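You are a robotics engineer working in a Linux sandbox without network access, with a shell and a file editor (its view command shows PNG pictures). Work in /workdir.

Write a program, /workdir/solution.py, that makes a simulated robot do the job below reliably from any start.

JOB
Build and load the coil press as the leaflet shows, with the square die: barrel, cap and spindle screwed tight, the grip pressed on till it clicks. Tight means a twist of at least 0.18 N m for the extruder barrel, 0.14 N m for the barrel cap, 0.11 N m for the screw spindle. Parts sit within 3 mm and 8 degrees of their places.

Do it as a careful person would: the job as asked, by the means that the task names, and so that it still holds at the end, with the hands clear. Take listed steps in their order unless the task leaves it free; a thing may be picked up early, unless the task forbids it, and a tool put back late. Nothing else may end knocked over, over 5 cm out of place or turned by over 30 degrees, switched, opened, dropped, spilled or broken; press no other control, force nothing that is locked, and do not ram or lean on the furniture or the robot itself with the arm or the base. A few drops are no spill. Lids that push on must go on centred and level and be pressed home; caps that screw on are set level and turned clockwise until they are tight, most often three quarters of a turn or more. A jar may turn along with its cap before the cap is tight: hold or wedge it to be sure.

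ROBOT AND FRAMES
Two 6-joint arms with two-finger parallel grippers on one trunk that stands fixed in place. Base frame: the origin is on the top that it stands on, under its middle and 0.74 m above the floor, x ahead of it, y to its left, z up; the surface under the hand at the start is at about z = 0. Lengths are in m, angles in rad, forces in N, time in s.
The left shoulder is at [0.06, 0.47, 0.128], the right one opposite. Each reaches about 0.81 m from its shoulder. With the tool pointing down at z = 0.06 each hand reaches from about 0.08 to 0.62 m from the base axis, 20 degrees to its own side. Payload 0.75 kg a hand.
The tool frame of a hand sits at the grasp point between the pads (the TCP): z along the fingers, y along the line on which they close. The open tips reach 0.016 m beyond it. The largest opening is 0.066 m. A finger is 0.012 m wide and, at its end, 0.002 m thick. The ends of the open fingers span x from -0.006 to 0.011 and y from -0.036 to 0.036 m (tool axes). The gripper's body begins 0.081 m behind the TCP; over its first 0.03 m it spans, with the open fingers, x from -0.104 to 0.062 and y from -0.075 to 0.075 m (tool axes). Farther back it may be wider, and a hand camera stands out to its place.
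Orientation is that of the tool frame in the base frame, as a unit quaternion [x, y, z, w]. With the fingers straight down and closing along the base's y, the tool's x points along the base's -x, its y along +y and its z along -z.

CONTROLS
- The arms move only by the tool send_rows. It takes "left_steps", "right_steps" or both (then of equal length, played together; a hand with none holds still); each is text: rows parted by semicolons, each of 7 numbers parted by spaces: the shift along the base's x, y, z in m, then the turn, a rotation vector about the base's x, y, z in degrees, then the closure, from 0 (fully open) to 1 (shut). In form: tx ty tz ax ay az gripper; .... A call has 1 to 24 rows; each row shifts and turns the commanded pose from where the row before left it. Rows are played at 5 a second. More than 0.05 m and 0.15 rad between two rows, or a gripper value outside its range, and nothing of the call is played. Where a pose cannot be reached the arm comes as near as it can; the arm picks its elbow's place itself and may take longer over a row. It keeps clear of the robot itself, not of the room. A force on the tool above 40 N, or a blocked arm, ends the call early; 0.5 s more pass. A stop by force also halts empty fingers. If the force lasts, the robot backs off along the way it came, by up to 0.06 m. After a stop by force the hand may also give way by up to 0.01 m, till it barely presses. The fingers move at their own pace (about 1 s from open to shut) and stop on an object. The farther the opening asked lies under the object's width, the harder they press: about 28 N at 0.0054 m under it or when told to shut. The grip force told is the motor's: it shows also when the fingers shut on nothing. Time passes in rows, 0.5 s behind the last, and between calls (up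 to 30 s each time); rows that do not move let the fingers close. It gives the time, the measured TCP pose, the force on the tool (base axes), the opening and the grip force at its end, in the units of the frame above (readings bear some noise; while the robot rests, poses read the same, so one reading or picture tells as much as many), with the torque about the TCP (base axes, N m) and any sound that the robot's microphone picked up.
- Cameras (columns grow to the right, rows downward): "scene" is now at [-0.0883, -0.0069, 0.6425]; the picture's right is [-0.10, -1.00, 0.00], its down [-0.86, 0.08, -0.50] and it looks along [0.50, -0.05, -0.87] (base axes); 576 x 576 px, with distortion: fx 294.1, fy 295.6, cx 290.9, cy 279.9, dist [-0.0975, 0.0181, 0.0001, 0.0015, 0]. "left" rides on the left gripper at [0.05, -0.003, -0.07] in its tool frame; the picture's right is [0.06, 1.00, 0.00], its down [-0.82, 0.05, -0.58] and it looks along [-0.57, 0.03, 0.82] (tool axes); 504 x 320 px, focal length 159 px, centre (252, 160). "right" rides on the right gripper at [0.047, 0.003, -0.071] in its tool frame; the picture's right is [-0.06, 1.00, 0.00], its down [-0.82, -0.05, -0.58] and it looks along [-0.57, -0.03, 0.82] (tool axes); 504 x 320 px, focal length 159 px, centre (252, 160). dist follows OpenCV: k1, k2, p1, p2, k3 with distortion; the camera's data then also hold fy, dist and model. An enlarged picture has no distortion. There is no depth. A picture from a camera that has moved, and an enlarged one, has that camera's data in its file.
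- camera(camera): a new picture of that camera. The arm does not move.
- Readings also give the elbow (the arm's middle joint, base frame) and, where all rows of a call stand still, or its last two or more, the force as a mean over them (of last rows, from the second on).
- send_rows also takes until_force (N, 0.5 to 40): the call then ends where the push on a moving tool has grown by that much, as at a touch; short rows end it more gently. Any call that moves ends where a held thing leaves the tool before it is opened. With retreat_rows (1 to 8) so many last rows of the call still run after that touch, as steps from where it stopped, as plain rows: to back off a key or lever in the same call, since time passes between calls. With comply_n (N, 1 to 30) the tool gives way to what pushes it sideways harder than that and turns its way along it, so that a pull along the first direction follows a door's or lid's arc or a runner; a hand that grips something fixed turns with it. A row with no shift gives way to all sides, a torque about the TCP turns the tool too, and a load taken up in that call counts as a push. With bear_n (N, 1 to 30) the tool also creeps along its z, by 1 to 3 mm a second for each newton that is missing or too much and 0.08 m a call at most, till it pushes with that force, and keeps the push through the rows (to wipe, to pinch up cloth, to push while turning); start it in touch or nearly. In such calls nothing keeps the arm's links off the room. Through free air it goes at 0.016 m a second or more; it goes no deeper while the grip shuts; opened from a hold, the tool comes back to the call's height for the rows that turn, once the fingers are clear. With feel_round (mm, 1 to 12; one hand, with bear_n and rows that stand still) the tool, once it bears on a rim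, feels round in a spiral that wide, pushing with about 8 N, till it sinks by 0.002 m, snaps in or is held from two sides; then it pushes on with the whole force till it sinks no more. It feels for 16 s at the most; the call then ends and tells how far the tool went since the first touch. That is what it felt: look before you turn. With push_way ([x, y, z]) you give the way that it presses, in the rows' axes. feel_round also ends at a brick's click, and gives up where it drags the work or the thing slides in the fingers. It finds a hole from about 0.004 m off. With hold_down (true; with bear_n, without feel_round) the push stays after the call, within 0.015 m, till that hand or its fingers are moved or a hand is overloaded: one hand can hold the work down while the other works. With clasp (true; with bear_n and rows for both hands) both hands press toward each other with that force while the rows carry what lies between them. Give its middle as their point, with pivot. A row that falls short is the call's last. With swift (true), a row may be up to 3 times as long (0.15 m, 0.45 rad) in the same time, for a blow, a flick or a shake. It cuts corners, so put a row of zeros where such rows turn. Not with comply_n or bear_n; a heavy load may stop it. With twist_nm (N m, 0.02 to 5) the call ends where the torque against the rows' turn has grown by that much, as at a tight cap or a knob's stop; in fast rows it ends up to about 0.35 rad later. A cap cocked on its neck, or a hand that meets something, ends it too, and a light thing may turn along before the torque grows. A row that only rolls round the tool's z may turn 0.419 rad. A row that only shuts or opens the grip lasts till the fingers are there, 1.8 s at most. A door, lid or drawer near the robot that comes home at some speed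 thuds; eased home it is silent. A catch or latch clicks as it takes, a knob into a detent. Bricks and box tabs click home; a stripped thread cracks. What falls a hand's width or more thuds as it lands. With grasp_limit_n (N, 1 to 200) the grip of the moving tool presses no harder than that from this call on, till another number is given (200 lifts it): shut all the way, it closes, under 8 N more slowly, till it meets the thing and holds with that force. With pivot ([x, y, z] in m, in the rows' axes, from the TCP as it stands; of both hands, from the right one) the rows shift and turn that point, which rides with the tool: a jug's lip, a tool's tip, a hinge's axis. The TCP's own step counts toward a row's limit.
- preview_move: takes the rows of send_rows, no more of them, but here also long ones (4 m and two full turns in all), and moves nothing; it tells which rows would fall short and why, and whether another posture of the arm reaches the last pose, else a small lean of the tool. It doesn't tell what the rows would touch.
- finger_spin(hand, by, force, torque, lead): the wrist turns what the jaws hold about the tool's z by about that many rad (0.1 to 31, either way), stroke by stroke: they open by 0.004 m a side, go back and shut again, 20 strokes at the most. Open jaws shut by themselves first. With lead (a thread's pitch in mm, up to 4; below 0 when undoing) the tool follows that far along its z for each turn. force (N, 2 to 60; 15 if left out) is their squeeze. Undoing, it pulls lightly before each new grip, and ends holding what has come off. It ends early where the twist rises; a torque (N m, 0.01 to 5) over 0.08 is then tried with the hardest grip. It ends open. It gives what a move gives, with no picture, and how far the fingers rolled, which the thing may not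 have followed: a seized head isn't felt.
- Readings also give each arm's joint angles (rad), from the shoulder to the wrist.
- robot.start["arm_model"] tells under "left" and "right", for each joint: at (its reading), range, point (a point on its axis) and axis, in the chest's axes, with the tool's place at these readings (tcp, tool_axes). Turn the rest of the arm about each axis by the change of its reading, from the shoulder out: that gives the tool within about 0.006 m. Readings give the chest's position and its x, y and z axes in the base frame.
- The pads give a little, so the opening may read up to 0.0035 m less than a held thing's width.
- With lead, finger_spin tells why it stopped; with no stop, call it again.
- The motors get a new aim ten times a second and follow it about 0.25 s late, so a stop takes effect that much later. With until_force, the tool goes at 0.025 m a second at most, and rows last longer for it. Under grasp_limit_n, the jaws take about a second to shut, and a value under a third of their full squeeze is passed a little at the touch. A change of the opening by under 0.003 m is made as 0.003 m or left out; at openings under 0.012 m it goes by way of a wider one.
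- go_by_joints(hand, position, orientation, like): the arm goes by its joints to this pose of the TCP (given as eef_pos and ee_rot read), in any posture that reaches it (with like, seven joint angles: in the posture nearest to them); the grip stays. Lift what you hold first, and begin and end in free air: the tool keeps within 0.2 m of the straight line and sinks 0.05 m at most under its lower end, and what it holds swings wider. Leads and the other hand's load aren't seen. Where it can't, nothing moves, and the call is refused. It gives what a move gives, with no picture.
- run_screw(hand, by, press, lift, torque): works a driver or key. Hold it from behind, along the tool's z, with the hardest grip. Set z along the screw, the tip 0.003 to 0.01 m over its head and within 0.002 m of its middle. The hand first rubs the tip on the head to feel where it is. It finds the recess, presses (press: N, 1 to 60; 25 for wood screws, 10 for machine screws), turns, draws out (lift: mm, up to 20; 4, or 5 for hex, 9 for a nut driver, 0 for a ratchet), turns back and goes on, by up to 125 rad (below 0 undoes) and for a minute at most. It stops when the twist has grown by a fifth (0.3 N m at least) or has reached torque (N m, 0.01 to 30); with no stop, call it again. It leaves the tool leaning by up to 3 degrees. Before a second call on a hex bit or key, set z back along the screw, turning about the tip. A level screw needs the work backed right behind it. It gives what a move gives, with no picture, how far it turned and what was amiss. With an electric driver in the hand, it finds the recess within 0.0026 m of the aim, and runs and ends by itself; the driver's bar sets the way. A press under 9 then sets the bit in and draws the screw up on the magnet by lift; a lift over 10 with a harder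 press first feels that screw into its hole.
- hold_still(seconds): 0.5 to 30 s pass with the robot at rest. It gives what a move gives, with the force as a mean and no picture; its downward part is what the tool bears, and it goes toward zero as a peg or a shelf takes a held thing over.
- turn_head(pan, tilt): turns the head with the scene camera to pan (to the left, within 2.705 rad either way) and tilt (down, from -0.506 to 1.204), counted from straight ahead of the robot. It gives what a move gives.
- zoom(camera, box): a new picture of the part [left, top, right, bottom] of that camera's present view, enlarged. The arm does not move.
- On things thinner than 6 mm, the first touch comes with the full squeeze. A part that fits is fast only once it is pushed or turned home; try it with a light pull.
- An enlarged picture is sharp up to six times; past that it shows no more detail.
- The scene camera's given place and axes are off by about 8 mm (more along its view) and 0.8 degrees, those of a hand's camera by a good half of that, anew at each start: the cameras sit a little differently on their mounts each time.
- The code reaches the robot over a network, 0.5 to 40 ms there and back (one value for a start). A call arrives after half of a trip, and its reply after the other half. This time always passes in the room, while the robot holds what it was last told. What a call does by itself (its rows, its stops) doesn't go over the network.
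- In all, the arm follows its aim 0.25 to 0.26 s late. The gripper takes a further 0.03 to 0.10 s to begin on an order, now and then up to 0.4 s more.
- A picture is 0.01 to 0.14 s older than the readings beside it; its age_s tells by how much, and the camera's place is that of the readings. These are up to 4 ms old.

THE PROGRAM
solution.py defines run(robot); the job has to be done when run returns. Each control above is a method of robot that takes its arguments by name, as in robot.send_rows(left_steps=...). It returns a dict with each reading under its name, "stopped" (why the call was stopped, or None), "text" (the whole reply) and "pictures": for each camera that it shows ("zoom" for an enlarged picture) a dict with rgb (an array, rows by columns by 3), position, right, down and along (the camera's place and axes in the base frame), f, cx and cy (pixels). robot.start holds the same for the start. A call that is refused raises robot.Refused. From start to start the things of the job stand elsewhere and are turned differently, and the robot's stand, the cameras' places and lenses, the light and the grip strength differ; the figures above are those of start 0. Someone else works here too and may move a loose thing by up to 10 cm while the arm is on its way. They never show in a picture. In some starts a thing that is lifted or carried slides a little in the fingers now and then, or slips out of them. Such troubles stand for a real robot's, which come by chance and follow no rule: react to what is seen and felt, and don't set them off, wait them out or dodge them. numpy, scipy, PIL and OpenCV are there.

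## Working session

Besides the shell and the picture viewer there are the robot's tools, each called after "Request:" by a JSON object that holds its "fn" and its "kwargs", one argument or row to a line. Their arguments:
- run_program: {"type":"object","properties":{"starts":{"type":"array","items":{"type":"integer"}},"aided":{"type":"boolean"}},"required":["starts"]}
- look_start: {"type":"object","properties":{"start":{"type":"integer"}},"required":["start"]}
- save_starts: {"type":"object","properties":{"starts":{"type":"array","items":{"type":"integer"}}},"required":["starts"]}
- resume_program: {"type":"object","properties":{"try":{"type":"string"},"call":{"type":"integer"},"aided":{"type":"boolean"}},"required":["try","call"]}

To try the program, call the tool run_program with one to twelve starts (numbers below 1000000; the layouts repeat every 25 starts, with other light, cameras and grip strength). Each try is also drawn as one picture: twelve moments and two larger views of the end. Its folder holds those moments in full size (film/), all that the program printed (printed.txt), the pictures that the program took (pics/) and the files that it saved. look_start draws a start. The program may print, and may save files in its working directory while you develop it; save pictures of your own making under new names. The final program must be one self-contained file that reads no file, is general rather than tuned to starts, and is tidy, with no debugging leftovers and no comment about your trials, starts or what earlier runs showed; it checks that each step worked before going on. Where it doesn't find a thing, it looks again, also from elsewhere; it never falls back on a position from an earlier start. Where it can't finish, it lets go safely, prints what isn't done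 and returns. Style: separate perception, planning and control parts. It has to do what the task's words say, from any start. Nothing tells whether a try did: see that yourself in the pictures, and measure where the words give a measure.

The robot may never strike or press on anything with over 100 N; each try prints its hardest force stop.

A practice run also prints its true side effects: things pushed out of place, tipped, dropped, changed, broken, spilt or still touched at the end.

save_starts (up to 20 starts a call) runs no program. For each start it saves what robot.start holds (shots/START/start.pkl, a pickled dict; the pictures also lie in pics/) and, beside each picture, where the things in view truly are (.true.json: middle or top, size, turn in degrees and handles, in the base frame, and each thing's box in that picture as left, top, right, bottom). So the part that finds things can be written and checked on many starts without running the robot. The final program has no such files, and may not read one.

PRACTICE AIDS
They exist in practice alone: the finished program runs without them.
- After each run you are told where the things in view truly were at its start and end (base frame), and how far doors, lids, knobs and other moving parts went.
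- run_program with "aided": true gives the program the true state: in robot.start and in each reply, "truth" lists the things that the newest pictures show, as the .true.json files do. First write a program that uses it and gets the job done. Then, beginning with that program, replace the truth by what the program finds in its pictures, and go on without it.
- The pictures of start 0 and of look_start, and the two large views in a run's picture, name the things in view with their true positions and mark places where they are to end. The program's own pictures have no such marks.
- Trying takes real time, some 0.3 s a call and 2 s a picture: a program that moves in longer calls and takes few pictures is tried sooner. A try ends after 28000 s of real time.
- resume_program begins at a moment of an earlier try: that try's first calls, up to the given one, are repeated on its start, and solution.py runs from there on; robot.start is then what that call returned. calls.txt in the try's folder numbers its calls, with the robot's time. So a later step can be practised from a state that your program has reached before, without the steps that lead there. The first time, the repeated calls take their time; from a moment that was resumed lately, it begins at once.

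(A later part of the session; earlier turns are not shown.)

```bash
cd /workdir; wc src/p*.py; cat src/p0_head.py src/p1_models.py
```

```text
   115    366   3024 src/p0_head.py
   262   1794  13053 src/p1_models.py
   469   2787  23151 src/p2_vision.py
   401   2518  20655 src/p3_planning.py
   227   1176  10061 src/p4_control.py
   310   1601  15355 src/p5_job.py
   271   1408  13015 src/p6_build.py
  2055  11650  98314 src/prog.py
  4110  23300 196628 total
"""Builds and loads the coil press as its leaflet shows.

Parts of this file: geometry, part models, perception, planning, control, the job.
Lengths are in m and angles in rad, except in the part models, which are in mm.
"""
from dataclasses import dataclass, replace
from functools import cached_property
from itertools import product

import cv2
import numpy as np
from scipy.optimize import least_squares
from scipy.spatial.distance import cdist
from scipy.spatial.transform import Rotation


class Trouble(Exception):
    """A step did not work out; the message says what was seen or felt."""


# ======================================================================================
# Geometry
# ======================================================================================

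X, Y, Z = np.eye(3)


def rot(vector):
    return Rotation.from_rotvec(vector).as_matrix()


def rotvec(matrix):
    return Rotation.from_matrix(matrix).as_rotvec()


def rot_y(angle):
    c, s = np.cos(angle), np.sin(angle)
    return np.array([[c, 0, s], [0, 1, 0], [-s, 0, c]])


def rot_z(angle):
    c, s = np.cos(angle), np.sin(angle)
    return np.array([[c, -s, 0], [s, c, 0], [0, 0, 1]])


def norm(vector):
    return float(np.linalg.norm(vector))


def unit(vector):
    return np.asarray(vector, float) / (norm(vector) + 1e-12)


def wrap(angle, period=2 * np.pi):
    return (angle + period / 2) % period - period / 2


def angle_between(a, b):
    return float(np.arccos(np.clip(unit(a) @ unit(b), -1, 1)))


def turn_onto(a, b):
    """The least rotation that takes direction a to direction b."""
    axis = np.cross(a, b)
    if norm(axis) < 1e-9:
        axis = np.cross(a, X if abs(unit(a)[0]) < 0.9 else Y)
    return rot(unit(axis) * angle_between(a, b))


def around(count, start=0.0):
    return start + np.arange(count) * 2 * np.pi / count


def heading(azimuth):
    return np.array([np.cos(azimuth), np.sin(azimuth), 0.0])


class Pose:
    """A rigid transform: rotation R, then shift p."""

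    def __init__(self, R=None, p=(0, 0, 0)):
        self.R = np.eye(3) if R is None else R
        self.p = np.array(p, float)

    def __matmul__(self, other):
        return Pose(self.R @ other.R, self.p + self.R @ other.p)

    def __call__(self, points):
        return np.asarray(points) @ self.R.T + self.p

    @property
    def inv(self):
        return Pose(self.R.T, -self.R.T @ self.p)

    @property
    def axis(self):
        return self.R[:, 2]

    @property
    def yaw(self):
        return float(np.arctan2(self.R[1, 0], self.R[0, 0]))

    def at(self, height):
        """The point that far along the pose's own z."""
        return self.p + height * self.axis

    def shifted(self, shift):
        return Pose(self.R, self.p + shift)

    def turned(self, R, about):
        return Pose(R @ self.R, about + R @ (self.p - about))

    def toward(self, other, share):
        return Pose(rot(share * rotvec(other.R @ self.R.T)) @ self.R,
                    self.p + share * (other.p - self.p))


# ======================================================================================
# Part models (mm; origin on the axis at the lower end, z up as built in)
# ======================================================================================

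class Shape:
    """A body of tubes and boxes, with the edges that a picture of it shows.

    tubes: (z0, z1, inner radius, outer radius); boxes: (low corner, high corner);
    circles: (z, radius); ribs: circles that show only from close by;
    flanks: (z0, z1, radius) of outlines; lines: (end, end);
    screen: another shape in the same frame that may hide these edges.
    """

    def __init__(self, tubes=(), boxes=(), circles=(), ribs=(), flanks=(), lines=(), screen=None):
        self.screen = screen
        self.ribs = np.reshape(ribs, (-1, 2)) / 1000
        self.tubes = np.reshape(tubes, (-1, 4)) / 1000
        self.boxes = np.reshape(boxes, (-1, 2, 3)) / 1000
        self.circles = np.reshape(circles, (-1, 2)) / 1000
        self.flanks = np.reshape(flanks, (-1, 3)) / 1000
        self.lines = np.reshape(lines, (-1, 2, 3)) / 1000

    def contains(self, points, skin=0.0003):
        radius, z = np.hypot(points[..., 0], points[..., 1]), points[..., 2]
        inside = np.zeros(z.shape, bool)
        for z0, z1, inner, outer in self.tubes:
            inside |= ((z > z0 + skin) & (z < z1 - skin) & (radius < outer - skin)
                       & (radius >= (inner + skin if inner else 0)))
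        for low, high in self.boxes:
            inside |= ((points > low + skin) & (points < high - skin)).all(-1)
        return inside | self.screen.contains(points) if self.screen else inside

    def distance(self, points):
        """Signed distance of points from the body, its bores counted as filled."""
        radius, z = np.hypot(points[:, 0], points[:, 1]), points[:, 2]
        excess = [np.column_stack([radius - outer, np.maximum(z0 - z, z - z1)])
                  for z0, z1, _, outer in self.tubes]
        excess += [np.maximum(low - points, points - high) for low, high in self.boxes]
        return np.min([np.linalg.norm(np.maximum(e, 0), axis=1) + np.minimum(e.max(1), 0)
                       for e in excess], axis=0)

    def edges(self, eye, step, close=False):
        """Points and tangents of the edges that can be seen from the point eye."""
        points, tangents, lines = [], [], list(self.lines)
        for z, radius in [*self.circles, *self.ribs] if close else self.circles:
            a = around(max(8, int(2 * np.pi * radius / step)))
            points.append(np.column_stack([radius * np.cos(a), radius * np.sin(a), z + 0 * a]))
            tangents.append(np.column_stack([-np.sin(a), np.cos(a), 0 * a]))
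        for z0, z1, radius in self.flanks:
            spread = np.arccos(radius / max(np.hypot(eye[0], eye[1]), radius))
            for side in (-spread, spread) if spread > 0.2 else ():
                foot = radius * heading(np.arctan2(eye[1], eye[0]) + side)
                lines.append((foot + z0 * Z, foot + z1 * Z))
        for a, b in lines:
            count = max(2, int(norm(b - a) / step))
            points.append(a + np.outer((np.arange(count) + 0.5) / count, b - a))
            tangents.append(np.tile(unit(b - a), (count, 1)))
        points, tangents = np.vstack(points), np.vstack(tangents)
        rays = eye - points
        rays /= np.linalg.norm(rays, axis=1, keepdims=True)
        reach = 0.0008 * 1.16 ** np.arange(34)
        seen = ~self.contains(points[:, None] + rays[:, None] * reach[:, None]).any(1)
        return points[seen], tangents[seen]

    @cached_property
    def hull(self):
        """Points that span the body."""
        points = [outer * heading(a) + z * Z for z0, z1, _, outer in self.tubes
                  for z in (z0, z1) for a in around(16)]
        points += [(x, y, z) for box in self.boxes
                   for x in box[:, 0] for y in box[:, 1] for z in box[:, 2]]
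        return np.array(points)

    @cached_property
    def bounds(self):
        return self.hull.min(0), self.hull.max(0)

    @cached_property
    def core(self):
        """Points well inside the tubes: from any side they show the body's colour."""
        return np.array([(0.65 * outer + 0.35 * inner) * heading(a) + (z0 + k * (z1 - z0)) * Z
                         for z0, z1, inner, outer in self.tubes
                         for k in (0.25, 0.75) for a in around(8, k)])


class Heap:
    """Cloths on the table, as mounds over the covered cells of a grid."""

    def __init__(self, covered, cell):
        covered = covered.astype(np.uint8)
        outside, inside = (cv2.distanceTransform(m, cv2.DIST_L2, 5) for m in (1 - covered, covered))
        self.beyond, self.cell = (outside - inside) * cell, cell
        self.bounds = np.zeros(3), np.array([*np.multiply(covered.shape, cell), 0.065])

    def distance(self, points):
        cells = np.clip((points[:, :2] / self.cell).astype(int), 0, np.subtract(self.beyond.shape, 1))
        beyond = self.beyond[cells[:, 0], cells[:, 1]]
        slope = 0.8 * (points[:, 2] - 0.012) + 0.6 * beyond
        return np.max([beyond + 0.003, slope, points[:, 2] - self.bounds[1][2]], axis=0)


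def stacked(layers, screens=()):
    """One shape out of (shape, height in m) pairs on a common axis, screened by further ones."""
    def gather(name, upward):
        return 1000 * np.concatenate([getattr(shape, name) + height * np.array(upward)
                                      for shape, height in layers])

    return Shape(gather("tubes", (1, 1, 0, 0)), gather("boxes", Z), gather("circles", (1, 0)),
                 gather("ribs", (1, 0)), gather("flanks", (1, 1, 0)), gather("lines", Z),
                 stacked(screens) if screens else None)


def rectangle(x, y, z):
    corners = [(-x, -y, z), (x, -y, z), (x, y, z), (-x, y, z)]
    return list(zip(corners, corners[1:] + corners[:1]))


def block(x, y, z):
    """An upright box with its origin in the middle of its foot."""
    posts = [((a, b, 0), (a, b, z)) for a in (-x, x) for b in (-y, y)]
    return Shape(boxes=[((-x, -y, 0), (x, y, z))],
                 lines=rectangle(x, y, 0) + rectangle(x, y, z) + posts)


def slug(height, chamfer, bands=()):
    low, high, face = chamfer, height - chamfer, 16 - chamfer
    return Shape(tubes=[(0, height, 0, face), (low, high, 0, 16)], flanks=[(low, high, 16)],
                 circles=[(0, face), (height, face)] + [(z, 16) for z in (low, high, *bands)])


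@dataclass(frozen=True)
class Thread:
    pitch: float            # m
    tight: float            # the twist that counts as tight, N m
    squeeze: float          # a grip that slips only well beyond that twist, N


@dataclass(frozen=True, eq=False)
class Part:
    name: str
    colour: str
    shape: Shape
    width: float = 0        # between the fingers when it is held (m, like the next four)
    hold: float = 0         # height of the finger tips on it then
    entry: float = 0        # height over the stand's foot at which its lower end enters
    seat: float = 0         # the same once it is built in
    sink: float = 0         # how far the hand goes down past the entry
    tip: float = 0          # tilt that leads it in; below 0 if it goes over the part beneath
    squeeze: float = 200    # most that the grip may press, N
    thread: Thread = None
    two_way: bool = False   # either end may be the top

    @property
    def height(self):
        return float(self.shape.bounds[1][2])

    @property
    def stands(self):
        """Whether it rests on its end when loose."""
        return self.height < 0.05

    @property
    def lies(self):
        """Whether it can rest on its side."""
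        return self.height > 0.6 * self.width > 0.01

    def middle(self, pose):
        return pose.at(self.height / 2)


STAND = Part("stand", "brass", Shape(
    tubes=[(41, 50, 11.8, 35), (50, 64.9, 11.8, 21.5), (64.9, 68, 19.1, 21.6)],
    boxes=[((-75, -55, 0), (75, 55, 13.5)), ((32, -24.5, 0), (46, 24.5, 49)),
           ((-46, -24.5, 0), (-32, 24.5, 49))],
    circles=[(68, 21.57), (68, 19.13), (64.9, 11.84), (64.9, 19.13), (50, 35), (41, 35),
             (50, 21.4)]))
RING = Part("sealing ring", "red", Shape(
    tubes=[(0, 4.9, 22.3, 28)], circles=[(4.9, 28), (4.9, 22.3), (0, 28), (0, 22.3)]),
    0.0057, 0.001, 0.068, 0.050, 0.004, -0.2, squeeze=20, two_way=True)
DIE = Part("square die", "brass", Shape(
    tubes=[(0, 9, 0, 18.5)], circles=[(9, 18.5), (0, 18.5)], lines=rectangle(6.7, 6.7, 9)),
    0.037, 0.0035, 0.068, 0.065, 0.008, 0.15, two_way=True)
BARREL = Part("extruder barrel", "steel", Shape(
    tubes=[(0, 23, 22.1, 26.8), (19, 95, 17.3, 21)], flanks=[(0, 23, 27.1), (23, 85, 21)],
    circles=[(0, 26.9), (0, 22.1), (23, 26.9), (23, 21), (95, 21), (95, 17.3)]),
    0.042, 0.042, 0.068, 0.0545, 0.01, -0.14, thread=Thread(0.003, 0.18, 20))
RED_PLUG = Part("terracotta clay plug", "clay", slug(24, 2),
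                0.032, 0.009, 0.150, 0.074, 0.007, 0.2, squeeze=5, two_way=True)
WHITE_PLUG = Part("white clay plug", "white", slug(24, 2),
                  0.032, 0.009, 0.150, 0.098, 0.007, 0.2, squeeze=5, two_way=True)
PISTON = Part("extruder piston", "blue", slug(20, 1.6, (8.4, 11.6)),
              0.032, 0.008, 0.150, 0.122, 0.007, 0.2, two_way=True)
CAP = Part("barrel cap", "brass", Shape(
    tubes=[(0, 22, 6.4, 26.5)], flanks=[(0, 22, 26.7)], circles=[(22, 26.5), (22, 6.4), (0, 26.5)]),
    0.053, 0.007, 0.150, 0.138, 0.01, -0.14, thread=Thread(0.003, 0.14, 18))
SPINDLE = Part("screw spindle", "steel", Shape(
    tubes=[(0, 4, 0, 2.4), (3.2, 50, 0, 5.2), (50.2, 64, 0, 13.7), (50.2, 78, 0, 4.9)],
    circles=[(0, 2.5), (50.6, 13.6), (63.5, 13.6), (77.7, 4.2)],
    flanks=[(4, 48, 5.5), (51, 63, 14), (64, 76.5, 5)],
    ribs=[(z + 3.97 * i, radius) for i in range(11) for z, radius in ((3.2, 5.1), (5.1, 5.87))]),
    0.028, 0.052, 0.160, 0.142, 0.01, thread=Thread(0.004, 0.11, 26))
GRIP = Part("black hand grip", "black", Shape(
    tubes=[(2, 18, 0, 27.6), (0, 20, 0, 25.9)], circles=[(20, 26.1), (0, 26.1)],
    flanks=[(3, 17, 28.5)]), 0.056, 0.006, 0.220, 0.205, 0.016, -0.1)
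ORDER = [RING, DIE, BARREL, RED_PLUG, WHITE_PLUG, PISTON, CAP, SPINDLE, GRIP]

BOARD = Part("ware board", None, block(340, 130, 12))
BLOCK = Part("wooden block", "wood", Shape(
    tubes=[(0, 28, 6, 20)], boxes=[((-20, -20, 0), (20, 20, 28))], circles=[(28, 6.5)],
    lines=1000 * block(20, 20, 28).lines), 0.05)
ROUND_DIE = Part("round die", "steel", Shape(
    tubes=[(0, 9, 0, 18.5)], circles=[(9, 18.5), (0, 18.5), (9, 6.5)]), 0.037)
STRAP_DIE = Part("strap die", "black", Shape(
    tubes=[(0, 9, 0, 18.5)], circles=[(9, 18.5), (0, 18.5)]), 0.037)
BYSTANDERS = [BLOCK, ROUND_DIE, STRAP_DIE]
RAILS = {part: Part("rails", None, block(26, 26, 8)) for part in (RING, DIE)}
LEAFLET = Part("leaflet", None, Shape(
    boxes=[((-215, -100 + i * 16.5, 0), (215, -72 + i * 16.5, 27 + i * 27)) for i in range(10)]))
LEAFLET_EDGES = Shape(
    boxes=[((-210, -96, 0), (210, 96, 0.1))],
    lines=rectangle(210, 96, 3) + [((-210, 57, 264), (210, 57, 264))]
    + [((x, -96, 3), (x, 57, 264)) for x in (-210, 210)])
MAST = Part("camera mast", None, Shape(tubes=[(0, 700, 0, 30), (0, 40, 0, 52)]))

# A finger's cross sections in the tool frame: z, lowest and highest x, and the inner and
# outer y beyond half of the opening.
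FINGER = np.array([(16, -1.3, 8.6, 0, 1.8), (8, -4, 10.2, 0.7, 5.3), (-2, -7.5, 12.2, 1.7, 9.7),
                   (-15, -12, 14.9, 3, 15.3), (-30, -17, 17, 4.4, 28),
                   (-45, -22.5, 19, 5.8, 42), (-60, -28, 21, 7, 42)]) / 1000
PINCH = np.array([0.0036, 0, 0.012])    # midway between the pads


def finger_points(opening, side):
    return np.array([(x, side * (opening / 2 + y), z) for z, *across in FINGER
                     for x in across[:2] for y in across[2:]])


def finger_outline(opening):
    """The edges of both fingers as the hand's camera sees them."""
    corners = np.array([(8.6, 0.03, 15.97), (-1.26, -0.1, 15.58), (-20.65, 5.38, -40),
                        (8.64, 1.6, 15.97), (14.89, 15.31, -15)]) + 500 * opening * Y
    lines = corners[[(0, 1), (1, 2), (3, 4), (0, 3)],]
    return Shape(boxes=[((0, 0, 0), (0.1, 0.1, 0.1))], lines=[*lines, *lines * [1, -1, 1]])


def ends(part, pose):
    """A part's pose, also seen from its other end if that may be the top."""
    return [pose, pose @ Pose(rot_y(np.pi), part.height * Z)][:1 + part.two_way]


def attitudes(part, middle):
    """Poses in which a loose part may rest with its middle at a point."""
    axes = []
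    if part is not SPINDLE:
        axes += [Z] + [unit(Z + 0.45 * heading(a)) for a in around(8) if part in ORDER]
    if part.lies:
        axes += [unit(heading(a) + rise * Z) for a in around(24)[:12 if part.two_way else 24]
                 for rise in {BARREL: (-0.08,), SPINDLE: (0, 0.2)}.get(part, (0,))]
    return [Pose(turn_onto(Z, axis) @ rot_z(yaw), middle - axis * part.height / 2)
            for axis in axes for yaw in (around(5) / 4 if len(part.shape.lines) else [0])]
```

```bash
cd /workdir; cat src/p2_vision.py
```

```text
# ======================================================================================
# Perception
# ======================================================================================

# Mean and spread of log(R/G), log(G/B) and log brightness over the picture's median.
COLOURS = {
    "brass": ((0.39, 1.10, 0.0), (0.14, 0.33, 3.0)),
    "red": ((1.05, 0.30, 0.0), (0.22, 0.17, 3.0)),
    "clay": ((0.78, 0.55, 0.0), (0.12, 0.14, 3.0)),
    "blue": ((-0.30, -0.45, 0.0), (0.25, 0.28, 3.0)),
    "green": ((-0.08, 0.28, -0.5), (0.09, 0.13, 0.8)),
    "white": ((0.12, 0.23, 0.45), (0.06, 0.08, 0.45)),
    "steel": ((0.18, 0.27, 0.0), (0.2, 0.22, 3.0)),
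    "black": ((0.17, 0.2, -1.4), (0.2, 0.25, 0.45)),
    "wood": ((0.52, 0.68, 0.0), (0.09, 0.14, 3.0)),
}
TABLE_HUE = np.float32([0.21, 0.32])

# How far a fit may stray from its guess: along the frame's axes, and about them.
FREE = np.array([0.02, 0.02, 0.02, 0.2, 0.2, 0.2])
CLOSE = np.array([0.004, 0.004, 0.004, 0.2, 0.2, 0.2])
RESTING = np.array([0.02, 0.02, 0.004, 0.2, 0.2, 0.2])
UPRIGHT = np.array([0.02, 0.02, 0.02, 0.005, 0.005, 0.2])
FLAT = np.array([0.05, 0.05, 0.002, 0.005, 0.005, 0.2])


class View:
    """An undistorted picture and the pose of its camera in the working frame."""

    def __init__(self, picture, pose=None):
        self.rgb = picture["rgb"]
        self.f = picture["f"]
        self.centre = np.array([picture["cx"], picture["cy"]]) - 0.5
        self.pose = pose or camera_pose(picture)
        self.size = np.array(self.rgb.shape[1::-1])
        self.free = np.ones(self.rgb.shape[:2], np.uint8)
        self._maps = {}

    def project(self, points):
        local = (np.asarray(points) - self.pose.p) @ self.pose.R
        return self.f * local[..., :2] / np.maximum(local[..., 2:], 1e-3) + self.centre

    @property
    def matrix(self):
        return np.array([[self.f, 0, self.centre[0]], [0, self.f, self.centre[1]], [0, 0, 1]])

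    def ray(self, pixel):
        return self.pose.R @ np.append((np.asarray(pixel) - self.centre) / self.f, 1)

    def on_level(self, pixel, height):
        ray = self.ray(pixel)
        return self.pose.p + ray * (height - self.pose.p[2]) / ray[2]

    def pixel_size(self, point):
        return float((point - self.pose.p) @ self.pose.axis) / self.f

    def hide(self, points, margin=4):
        """Ignore from now on what lies behind the convex body that the points span."""
        hull = cv2.convexHull(np.clip(self.project(points), -9000, 9000).astype(np.int32))
        cv2.fillConvexPoly(self.free, hull, 0)
        cv2.polylines(self.free, [hull], True, 0, 2 * margin)
        self._maps = {}

    def hide_body(self, shape, pose, margin=4):
        for z0, z1, _, outer in shape.tubes:
            self.hide(pose([outer * heading(a) + z * Z for a in around(16) for z in (z0, z1)]), margin)
        for box in shape.boxes:
            self.hide(pose(list(product(*box.T))), margin)

    def hide_mask(self, mask, margin=4):
        self.free[cv2.dilate(mask, np.ones((2 * margin + 1,) * 2)) > 0] = 0
        self._maps = {}

    def shows(self, pixels):
        within = ((pixels > 3) & (pixels < self.size - 4)).all(-1)
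        x, y = np.clip(np.round(pixels).astype(int), 0, self.size - 1).T
        return within & (self.free[y, x] > 0)

    @cached_property
    def tone(self):
        return cv2.GaussianBlur(np.log(self.rgb.astype(np.float32) + 25), (0, 0), 1.0)

    @cached_property
    def chroma(self):
        level = np.log(cv2.GaussianBlur(self.rgb.astype(np.float32), (0, 0), 1.2) + 4)
        red, green, blue = cv2.split(level)
        light = np.maximum(green - np.percentile(green[::4, ::4], 60), -1.4)
        return np.dstack([red - green, green - blue, light]).astype(np.float32)

    def likeness(self, colour):
        """How well each pixel fits one of the COLOURS, from 0 to 1."""
        if colour not in self._maps:
            mean, spread = np.float32(COLOURS[colour])
            off = (((self.chroma - mean) / spread) ** 2).sum(2)
            self._maps[colour] = 1 / (1 + (off / 3) ** 2)
        return self._maps[colour]

    def oriented_edges(self, shrink):
        """Edge evidence for eight directions of the normal, in a picture shrunk so often."""
        if shrink not in self._maps:
            small = shrunk(self.tone, shrink)
            gx, gy = cv2.Sobel(small, -1, 1, 0) / 8, cv2.Sobel(small, -1, 0, 1) / 8
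            xx, yy, xy = (gx * gx).sum(2), (gy * gy).sum(2), (gx * gy).sum(2)
            hidden = shrunk(self.free.astype(np.float32), shrink) < 0.99
            maps = []
            for twice in around(8):
                along = (xx - yy) * np.cos(twice) + 2 * xy * np.sin(twice)
                evidence = np.float32(np.maximum(along, 0) ** 2 / (xx + yy + 0.03 ** 2) ** 2)
                evidence = cv2.blur(cv2.dilate(evidence, np.ones((2, 2))), (2, 2), anchor=(0, 0))
                maps.append(np.where(hidden, np.float32(0.3), evidence))
            self._maps[shrink] = maps
        return self._maps[shrink]

    def nearest_edges(self, pixels, normals, spread):
        """For each pixel, the offset along its normal to the best edge, and its strength."""
        steps = np.arange(-int(2.5 * spread) - 3, int(2.5 * spread) + 4)
        across = normals[:, ::-1] * [1, -1]
        grid = (pixels[:, None, None] + normals[:, None, None] * steps[:, None, None]
                + across[:, None, None] * np.array([-2, 0, 2])[:, None])
        grid = grid.reshape(len(pixels), -1, 2).astype(np.float32)
        tones = cv2.remap(self.tone, grid, None, cv2.INTER_LINEAR, None, cv2.BORDER_REPLICATE)
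        tones = tones.reshape(len(pixels), -1, 3, 3).mean(2)
        slope = np.linalg.norm(tones[:, 2:] - tones[:, :-2], axis=2) / 2
        before, here, after = slope[:, :-2], slope[:, 1:-1], slope[:, 2:]
        strength = ((here >= before) & (here > after)) * here ** 2 / (here ** 2 + 0.025 ** 2)
        best = (strength * np.exp(-0.5 * (steps[2:-2] / spread) ** 2)).argmax(1)
        pick = np.arange(len(pixels)), best
        bend = np.minimum(before[pick] - 2 * here[pick] + after[pick], -1e-9)
        offsets = steps[2:-2][best] + np.clip(0.5 * (before[pick] - after[pick]) / bend, -1, 1)
        return offsets, strength[pick] * self.shows(pixels + normals * offsets[:, None])


def camera_pose(picture):
    axes = np.column_stack([picture["right"], picture["down"], picture["along"]])
    return Pose(Rotation.from_matrix(axes).as_matrix(), picture["position"])


def overhead(views, low, high, grain=0.0008):
    """Views from one place, joined to a view straight down on the table from low to high."""
    eye = views[0].pose.p
    columns, rows = np.round((np.subtract(high, low) / grain)[::-1]).astype(int)
    cy, cx = (np.array(high) - eye[:2]) / grain
    whole = View({"rgb": np.zeros((rows, columns, 3), np.uint8), "f": eye[2] / grain,
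                  "cx": cx, "cy": cy}, Pose(np.column_stack([-Y, -X, -Z]), eye))
    whole.free[:] = 0
    for view in sorted(views, key=lambda view: view.f):
        rgb = cv2.GaussianBlur(view.rgb, (0, 0), max(0.4 * view.f / whole.f, 0.3))
        warp = whole.matrix @ whole.pose.R.T @ view.pose.R @ np.linalg.inv(view.matrix)
        inside = cv2.warpPerspective(np.pad(view.free[3:-3, 3:-3], 3), warp, (columns, rows)) > 0
        whole.rgb[inside] = cv2.warpPerspective(rgb, warp, (columns, rows))[inside]
        whole.free[inside] = 1
    whole.chroma[..., :2] += TABLE_HUE - np.median(whole.chroma[whole.free > 0][::9, :2], axis=0)
    return whole


def shrunk(image, times):
    rows, columns = image.shape[0] // times, image.shape[1] // times
    return cv2.resize(image[:rows * times, :columns * times], (columns, rows),
                      interpolation=cv2.INTER_AREA)


@dataclass
class Sighting:
    pose: Pose
    edges: float = 0.0      # share of the expected edges that the picture bears out
    colour: float = 0.0     # share of the body that has the expected colour
    all_round: float = 0.0  # like edges, but low if one side of the body is hidden or lacking

    @property
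    def score(self):
        return self.all_round * (0.3 + 0.7 * self.colour)

    @property
    def sure(self):
        """Whether a sighting from close by can be trusted."""
        return self.edges > 0.52 and self.score > 0.4


def sectors(pixels, normals):
    """Masks that part edge pixels by their direction from the middle and by the way they run."""
    ways = pixels - (pixels.min(0) + pixels.max(0)) / 2
    along = np.linalg.eigh(np.cov(ways.T))[1][:, 1]
    axes = np.column_stack([along, along[::-1] * [1, -1]])
    ways = ways @ axes / (np.abs(ways @ axes).max(0) + 1e-9)
    sector = np.round(np.arctan2(ways[:, 1], ways[:, 0]) / np.pi * 4) % 8
    sector += 8 * (np.abs(normals @ along) > 0.6)
    return [sector == value for value in np.unique(sector)]


def all_round(means, masks):
    """A mean of sectors' means that the weakest pull down."""
    weights = [min(mask.sum(), 10) for mask in masks]
    return np.exp(np.average(np.log(np.add(means, 0.15)), axis=0, weights=weights)) - 0.15


def edges_in_picture(view, shape, pose, spacing, ribs_below=0.0):
    """The shape's visible edge points, about spacing pixels apart: place, pixel and normal."""
    size = view.pixel_size(pose(shape.hull.mean(0)))
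    points, tangents = shape.edges(pose.inv(view.pose.p), max(spacing * size, 0.0005),
                                   size < ribs_below)
    points = pose(points)
    pixels = view.project(points)
    along = view.project(points + 1e-4 * tangents @ pose.R.T) - pixels
    along /= np.linalg.norm(along, axis=1, keepdims=True) + 1e-12
    return points, pixels, along[:, ::-1] * [1, -1]


def slide_to_match(view, shape, colour, pose, radius):
    """Shift a pose across the line of sight, by radius at most, to where it fits best."""
    middle = pose(shape.hull.mean(0))
    size = view.pixel_size(middle)
    shrink = int(np.clip(round(0.0008 / size), 1, 4))
    reach = int(min(radius / (size * shrink), 110)) + 1
    _, pixels, normals = edges_in_picture(view, shape, pose, 4 * shrink, 0.001)
    maps = view.oriented_edges(shrink)
    bins = np.round(np.arctan2(normals[:, 1], normals[:, 0]) / np.pi * 8).astype(int) % 8

    def gather(layers, places, outside):
        total = np.full((2 * reach + 1,) * 2, outside * len(places), np.float32)
        for layer, (x, y) in zip(layers, np.round((places + 0.5) / shrink - 0.5).astype(int)):
            patch = layer[max(y - reach, 0):max(y + reach + 1, 0),
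                          max(x - reach, 0):max(x + reach + 1, 0)]
            top, left = max(reach - y, 0), max(reach - x, 0)
            total[top:top + patch.shape[0], left:left + patch.shape[1]] += patch - outside
        return total / max(len(places), 1)

    masks = sectors(pixels, normals)
    score = all_round([gather([maps[b] for b in bins[mask]], pixels[mask], 0.15) for mask in masks],
                      masks)
    if colour:
        tint = shrunk(np.where(view.free, view.likeness(colour), np.float32(0.4)), shrink)
        core = view.project(pose(shape.core))
        score *= 0.3 + 0.7 * gather([tint] * len(core), core, 0.2)
    row, column = np.unravel_index(score.argmax(), score.shape)
    pixel = view.project(middle) + shrink * np.array([column - reach, row - reach])
    shift = view.pose.p + view.ray(pixel) * size * view.f - middle
    return float(score.max()), pose.shifted(shift)


def fit_edges(view, shape, pose, spreads, prior, doubt):
    """Refine a pose until the shape's edges lie on the picture's, held loosely to a prior."""
    middle = shape.hull.mean(0)
    for spread in spreads:
        points, pixels, normals = edges_in_picture(view, shape, pose, 4, 0.00055 * (spread < 3))
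        if view.shows(pixels).sum() < 8:
            break
        offsets, weights = view.nearest_edges(pixels, normals, spread)
        weights = weights * view.shows(pixels)
        local = (points - view.pose.p) @ view.pose.R
        depth = local[:, 2:]
        slope = np.hstack([normals, -(normals * local[:, :2]).sum(1, keepdims=True) / depth])
        slope = slope * view.f / depth @ view.pose.R.T
        centre = pose(middle)
        jacobian = np.hstack([slope, np.cross(points - centre, slope)])
        pull = 2 * spread ** 2 / doubt ** 2
        wanted = np.r_[prior(middle) - centre, rotvec(prior.R @ pose.R.T)]
        step = np.zeros(6)
        for _ in range(4):
            trust = weights / (1 + ((offsets - jacobian @ step) / (0.5 * spread)) ** 2)
            step = np.linalg.solve(jacobian.T * trust @ jacobian + np.diag(pull),
                                   jacobian.T @ (trust * offsets) + pull * wanted)
        pose = pose.turned(rot(step[3:]), centre).shifted(step[:3])
    return pose


def judge(view, shape, colour, pose):
    _, pixels, normals = edges_in_picture(view, shape, pose, 3, 0.001)
    shown = view.shows(pixels)
    if shown.sum() < 8:
        return Sighting(pose)
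    offsets, strength = view.nearest_edges(pixels[shown], normals[shown], 1.5)
    tint = 1.0
    if colour:
        core = view.project(pose(shape.core))
        x, y = np.round(core[view.shows(core)]).astype(int).T
        tint = float(view.likeness(colour)[y, x].mean()) if len(x) else 0.5
    support, masks = np.full(len(pixels), 0.25), sectors(pixels, normals)
    support[shown] = strength * np.exp(-0.5 * offsets ** 2)
    return Sighting(pose, float(support[shown].mean()), tint,
                    float(all_round([support[mask].mean() for mask in masks], masks)))


def locate(view, shape, colour, guesses, radius, doubt=FREE, keep=4):
    """The best sighting of a shape within radius of any of the guessed poses."""
    middle = shape.hull.mean(0)
    if radius > 0:
        slid = sorted((slide_to_match(view, shape, colour, guess, radius) for guess in guesses),
                      key=lambda match: -match[0])
        guesses = [pose for _, pose in slid[:keep]]
    wide = float(np.clip(0.0016 / view.pixel_size(guesses[0](middle)), 2.5, 7))

    def refine(pose, prior, first):
        spreads = np.geomspace(first, 1.3, 3 + int(first))
        return judge(view, shape, colour, fit_edges(view, shape, pose, spreads, prior, doubt)), prior

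    best, prior = max((refine(pose, pose, wide) for pose in guesses), key=lambda s: s[0].score)
    # A fit may stop short in distance, and that of a long shape in its direction: start again.
    shares = [share for share in (-0.08, -0.045, -0.02, 0, 0.02, 0.045, 0.08)
              if abs(share) * norm(best.pose(middle) - view.pose.p) < 2 * doubt[2]]
    restarts = [product(shares, [0], [0])]
    if np.ptp(shape.hull[:, 2]) > 0.075 and doubt[3] > 0.1:
        restarts = [product([0], [0], (-0.13, -0.08, -0.04, 0.04, 0.08, 0.13)),
                    product(shares, (-0.16, -0.08, 0, 0.08, 0.16), [0])]
    for changes in restarts:
        first, centre = best.pose, best.pose(middle)
        sight = centre - view.pose.p
        for share, tilt, roll in changes:
            turn = rot(tilt * unit(np.cross(first.axis, sight)) + roll * unit(sight))
            start = first.turned(turn, centre).shifted(share * sight)
            if radius > 0 or doubt is RESTING:
                _, start = slide_to_match(view, shape, None, start, 0.005)
            best = max(best, refine(start, prior, max(wide / 2, 2))[0], key=lambda s: s.score)
    return best


def peaks(view, colour, size, count):
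    """Pixels amid the patches, so many pixels wide, that have most of a colour and of edges."""
    size = int(np.clip(size, 5, 150))
    tint = shrunk(view.likeness(colour) * view.free, 2)
    busy = np.max(view.oriented_edges(2), axis=0) * shrunk(view.free, 2)
    worth = cv2.blur(tint, (size // 3 + 1,) * 2) * cv2.blur(busy, (size // 2 + 3,) * 2)
    found = []
    for _ in range(count):
        _, _, _, pixel = cv2.minMaxLoc(worth)
        found.append(2 * np.array(pixel))
        cv2.circle(worth, pixel, int(0.45 * size), 0, -1)
    return found


def scan(view, part, floor):
    """The likeliest sightings of a loose part anywhere in a view; floor gives the support's height."""
    rise = min(part.height, part.width) / 2 + 0.008 * (part.height < 0.01)
    size = max(part.width, 0.036) / view.pixel_size(view.on_level(view.size / 2, 0))
    dull = part.colour in ("steel", "white")
    matches = []
    for pixel in peaks(view, part.colour, size, 20 if dull else 5):
        middle = view.on_level(pixel, floor(view.on_level(pixel, rise)) + rise)
        if view.ray(pixel)[2] < -0.3:
            matches += [slide_to_match(view, part.shape, part.colour, guess,
                                       max(0.5 * part.height, 0.025))
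                        for guess in attitudes(part, middle)]
    groups = []
    for _, pose in sorted(matches, key=lambda match: -match[0]):
        near = [group for group in groups if norm(part.middle(pose) - part.middle(group[0])) < 0.025]
        if near:
            near[0].append(pose)
        elif len(groups) < 3 + dull:
            groups.append([pose])
    return [locate(view, part.shape, part.colour, group[:10 if dull else 4], 0, RESTING)
            for group in groups]


def find_parts(view, parts, floor, refuted=()):
    """Poses of loose parts in a view, other than the (part, point) pairs known to be false.

    The parts that stand out most claim their places first and are then hidden.
    """
    places, steel = {}, [BARREL, SPINDLE, ROUND_DIE]
    tinted = [part for part in parts if part not in steel]
    for some, least in [(tinted, 0.5), *(([part], 0.4) for part in steel), (parts, 0.3)]:
        sightings = [(part, seen) for part in some if part in parts and part not in places
                     for seen in scan(view, part, floor)]
        for part, seen in sorted(sightings, key=lambda pair: -pair[1].score):
            if (part not in places and seen.score > least
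                    and view.shows(view.project(seen.pose(part.shape.core))).mean() > 0.5
                    and all(other is not part or norm(part.middle(seen.pose) - point) > 0.02
                            for other, point in refuted)):
                places[part] = seen.pose
                view.hide_body(part.shape, seen.pose, 1)
    return places


def find_flat(view, shape, point, radius, step=0.06):
    """A sighting of a shape that stands flat within radius of a point, turned by up to a half turn."""
    guesses = [Pose(rot_z(yaw), point) for yaw in np.arange(0, np.pi, step)]
    return locate(view, shape, None, guesses, radius, FLAT, keep=8)


def patches(mask, least):
    """The connected patches of a mask that have more than so many pixels, the largest first."""
    mask = cv2.morphologyEx(mask.astype(np.uint8), cv2.MORPH_OPEN, np.ones((3, 3)))
    _, labels, stats, _ = cv2.connectedComponentsWithStats(mask)
    areas = stats[1:, cv2.CC_STAT_AREA]
    return [labels == 1 + i for i in np.argsort(-areas) if areas[i] > least]


def leaflet_faces(pose):
    """The corners of the leaflet's foot and of its sheet."""
    return np.split(pose(LEAFLET_EDGES.lines.reshape(-1, 3)), [8])


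def find_leaflet(table):
    """The leaflet's pose in a coarse overhead view, where it is the largest pale patch."""
    redness, yellowness = cv2.split(table.chroma[..., :2] - TABLE_HUE)
    pale = patches((redness + yellowness < -0.1) & (redness > -0.22) & (table.free > 0), 2000)
    if not pale:
        return None

    def misfit(pose):
        drawn = np.zeros(table.free.shape, np.uint8)
        for face in leaflet_faces(pose):
            cv2.fillConvexPoly(drawn, cv2.convexHull(table.project(face).astype(np.int32)), 1)
        return (drawn != pale[0]).sum()

    below = table.pose.p * [1, 1, 0]
    ways = np.array([table.on_level(pixel, 0) for pixel in np.argwhere(pale[0])[::10, ::-1]]) - below
    middle = below + unit(ways.mean(0)) * (np.linalg.norm(ways, axis=1).min() + 0.096)
    guesses = [slide_to_match(table, LEAFLET_EDGES, None, Pose(rot_z(yaw), middle), 0.08)[1]
               for yaw in around(100)]
    return locate(table, LEAFLET_EDGES, None, sorted(guesses, key=misfit)[:4], 0, FLAT).pose


def find_stand(table, press, floor):
    """The stand in an overhead view, by its green foot and the shape that rises from it."""
    outline = stacked([(press, 0), (block(75, 55, 13.5), 0)])
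    feet = [table.on_level(pixel, 0.03) for pixel in peaks(table, "green", 110, 2)]
    rough = max((find_flat(table, outline, [*foot[:2], floor(foot)], 0.04, 0.13) for foot in feet),
                key=lambda seen: seen.score)
    top = locate(table, press, None, [rough.pose], 0.025, FLAT).pose
    return max(rough, find_flat(table, outline, top.p, 0, 0.13), key=lambda seen: seen.score)


def find_cloths(table):
    """A mask of the large patches of an overhead view that are greener or bluer than wood."""
    odd = ((table.chroma[..., 0] < TABLE_HUE[0] - 0.25) & (table.free > 0)).astype(np.uint8)
    cloths = np.zeros(odd.shape, np.uint8)
    for patch in patches(cv2.morphologyEx(odd, cv2.MORPH_CLOSE, np.ones((15, 15))), 4500):
        closed = cv2.morphologyEx(patch.astype(np.uint8), cv2.MORPH_CLOSE, np.ones((45, 45)))
        outlines, _ = cv2.findContours(closed, cv2.RETR_EXTERNAL, cv2.CHAIN_APPROX_SIMPLE)
        cv2.drawContours(cloths, outlines, -1, 1, -1)
    return cloths


def find_floor(table):
    """A mask of the rug that an overhead view shows beyond the table's edge."""
    warmth = cv2.blur(table.chroma[..., :2] - TABLE_HUE, (9, 9))
    grain = cv2.resize(cv2.blur(np.max(table.oriented_edges(2), axis=0), (9, 9)), table.size)
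    rug = ((warmth > 0.04) & (warmth < 0.35)).all(2) & (grain > 0.25) & (table.free > 0)
    beyond = [patch for patch in patches(rug, 15000) if patch[:40].any() or patch[-40:].any()]
    return np.any([np.zeros(rug.shape), *beyond], axis=0).astype(np.uint8)


def find_mount(view, opening):
    """The hand camera's true pose in the tool frame, from where it sees the fingers."""
    guesses = [Pose(p=depth * view.pose.axis) for depth in np.arange(-0.02, 0.021, 0.002)]
    fingers = locate(view, finger_outline(opening), None, guesses, 0.02,
                     np.repeat([0.006, 0.004], 3), keep=5)
    return fingers.pose.inv @ view.pose, fingers.edges


def fit_offsets(chain, sightings, stand):
    """Joint zero errors that make all sightings of the upright stand agree, and its place.

    A sighting is the joint angles as read and the stand's pose in the tool frame.
    """
    doubt = np.radians([2.5, 1.5, 1.5, 5, 4, 4])

    def misfit(unknown):
        offsets, boss = unknown[:6], unknown[6:]
        seen = [chain.forward(q + offsets) @ pose for q, pose in sightings]
        return np.concatenate([offsets / doubt, (boss - stand.at(0.06)) / [0.008, 0.008, 0.003],
                               *(np.r_[(pose.at(0.06) - boss) / 0.0007, pose.axis[:2] / 0.008]
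                                 for pose in seen)])

    fit = least_squares(misfit, np.r_[np.zeros(6), stand.at(0.06)], x_scale=0.01)
    fit = least_squares(misfit, fit.x, x_scale=0.01, loss="soft_l1")
    return fit.x[:6], Pose(stand.R, fit.x[6:] - 0.06 * Z), float(np.median(np.abs(fit.fun[9:])))
```

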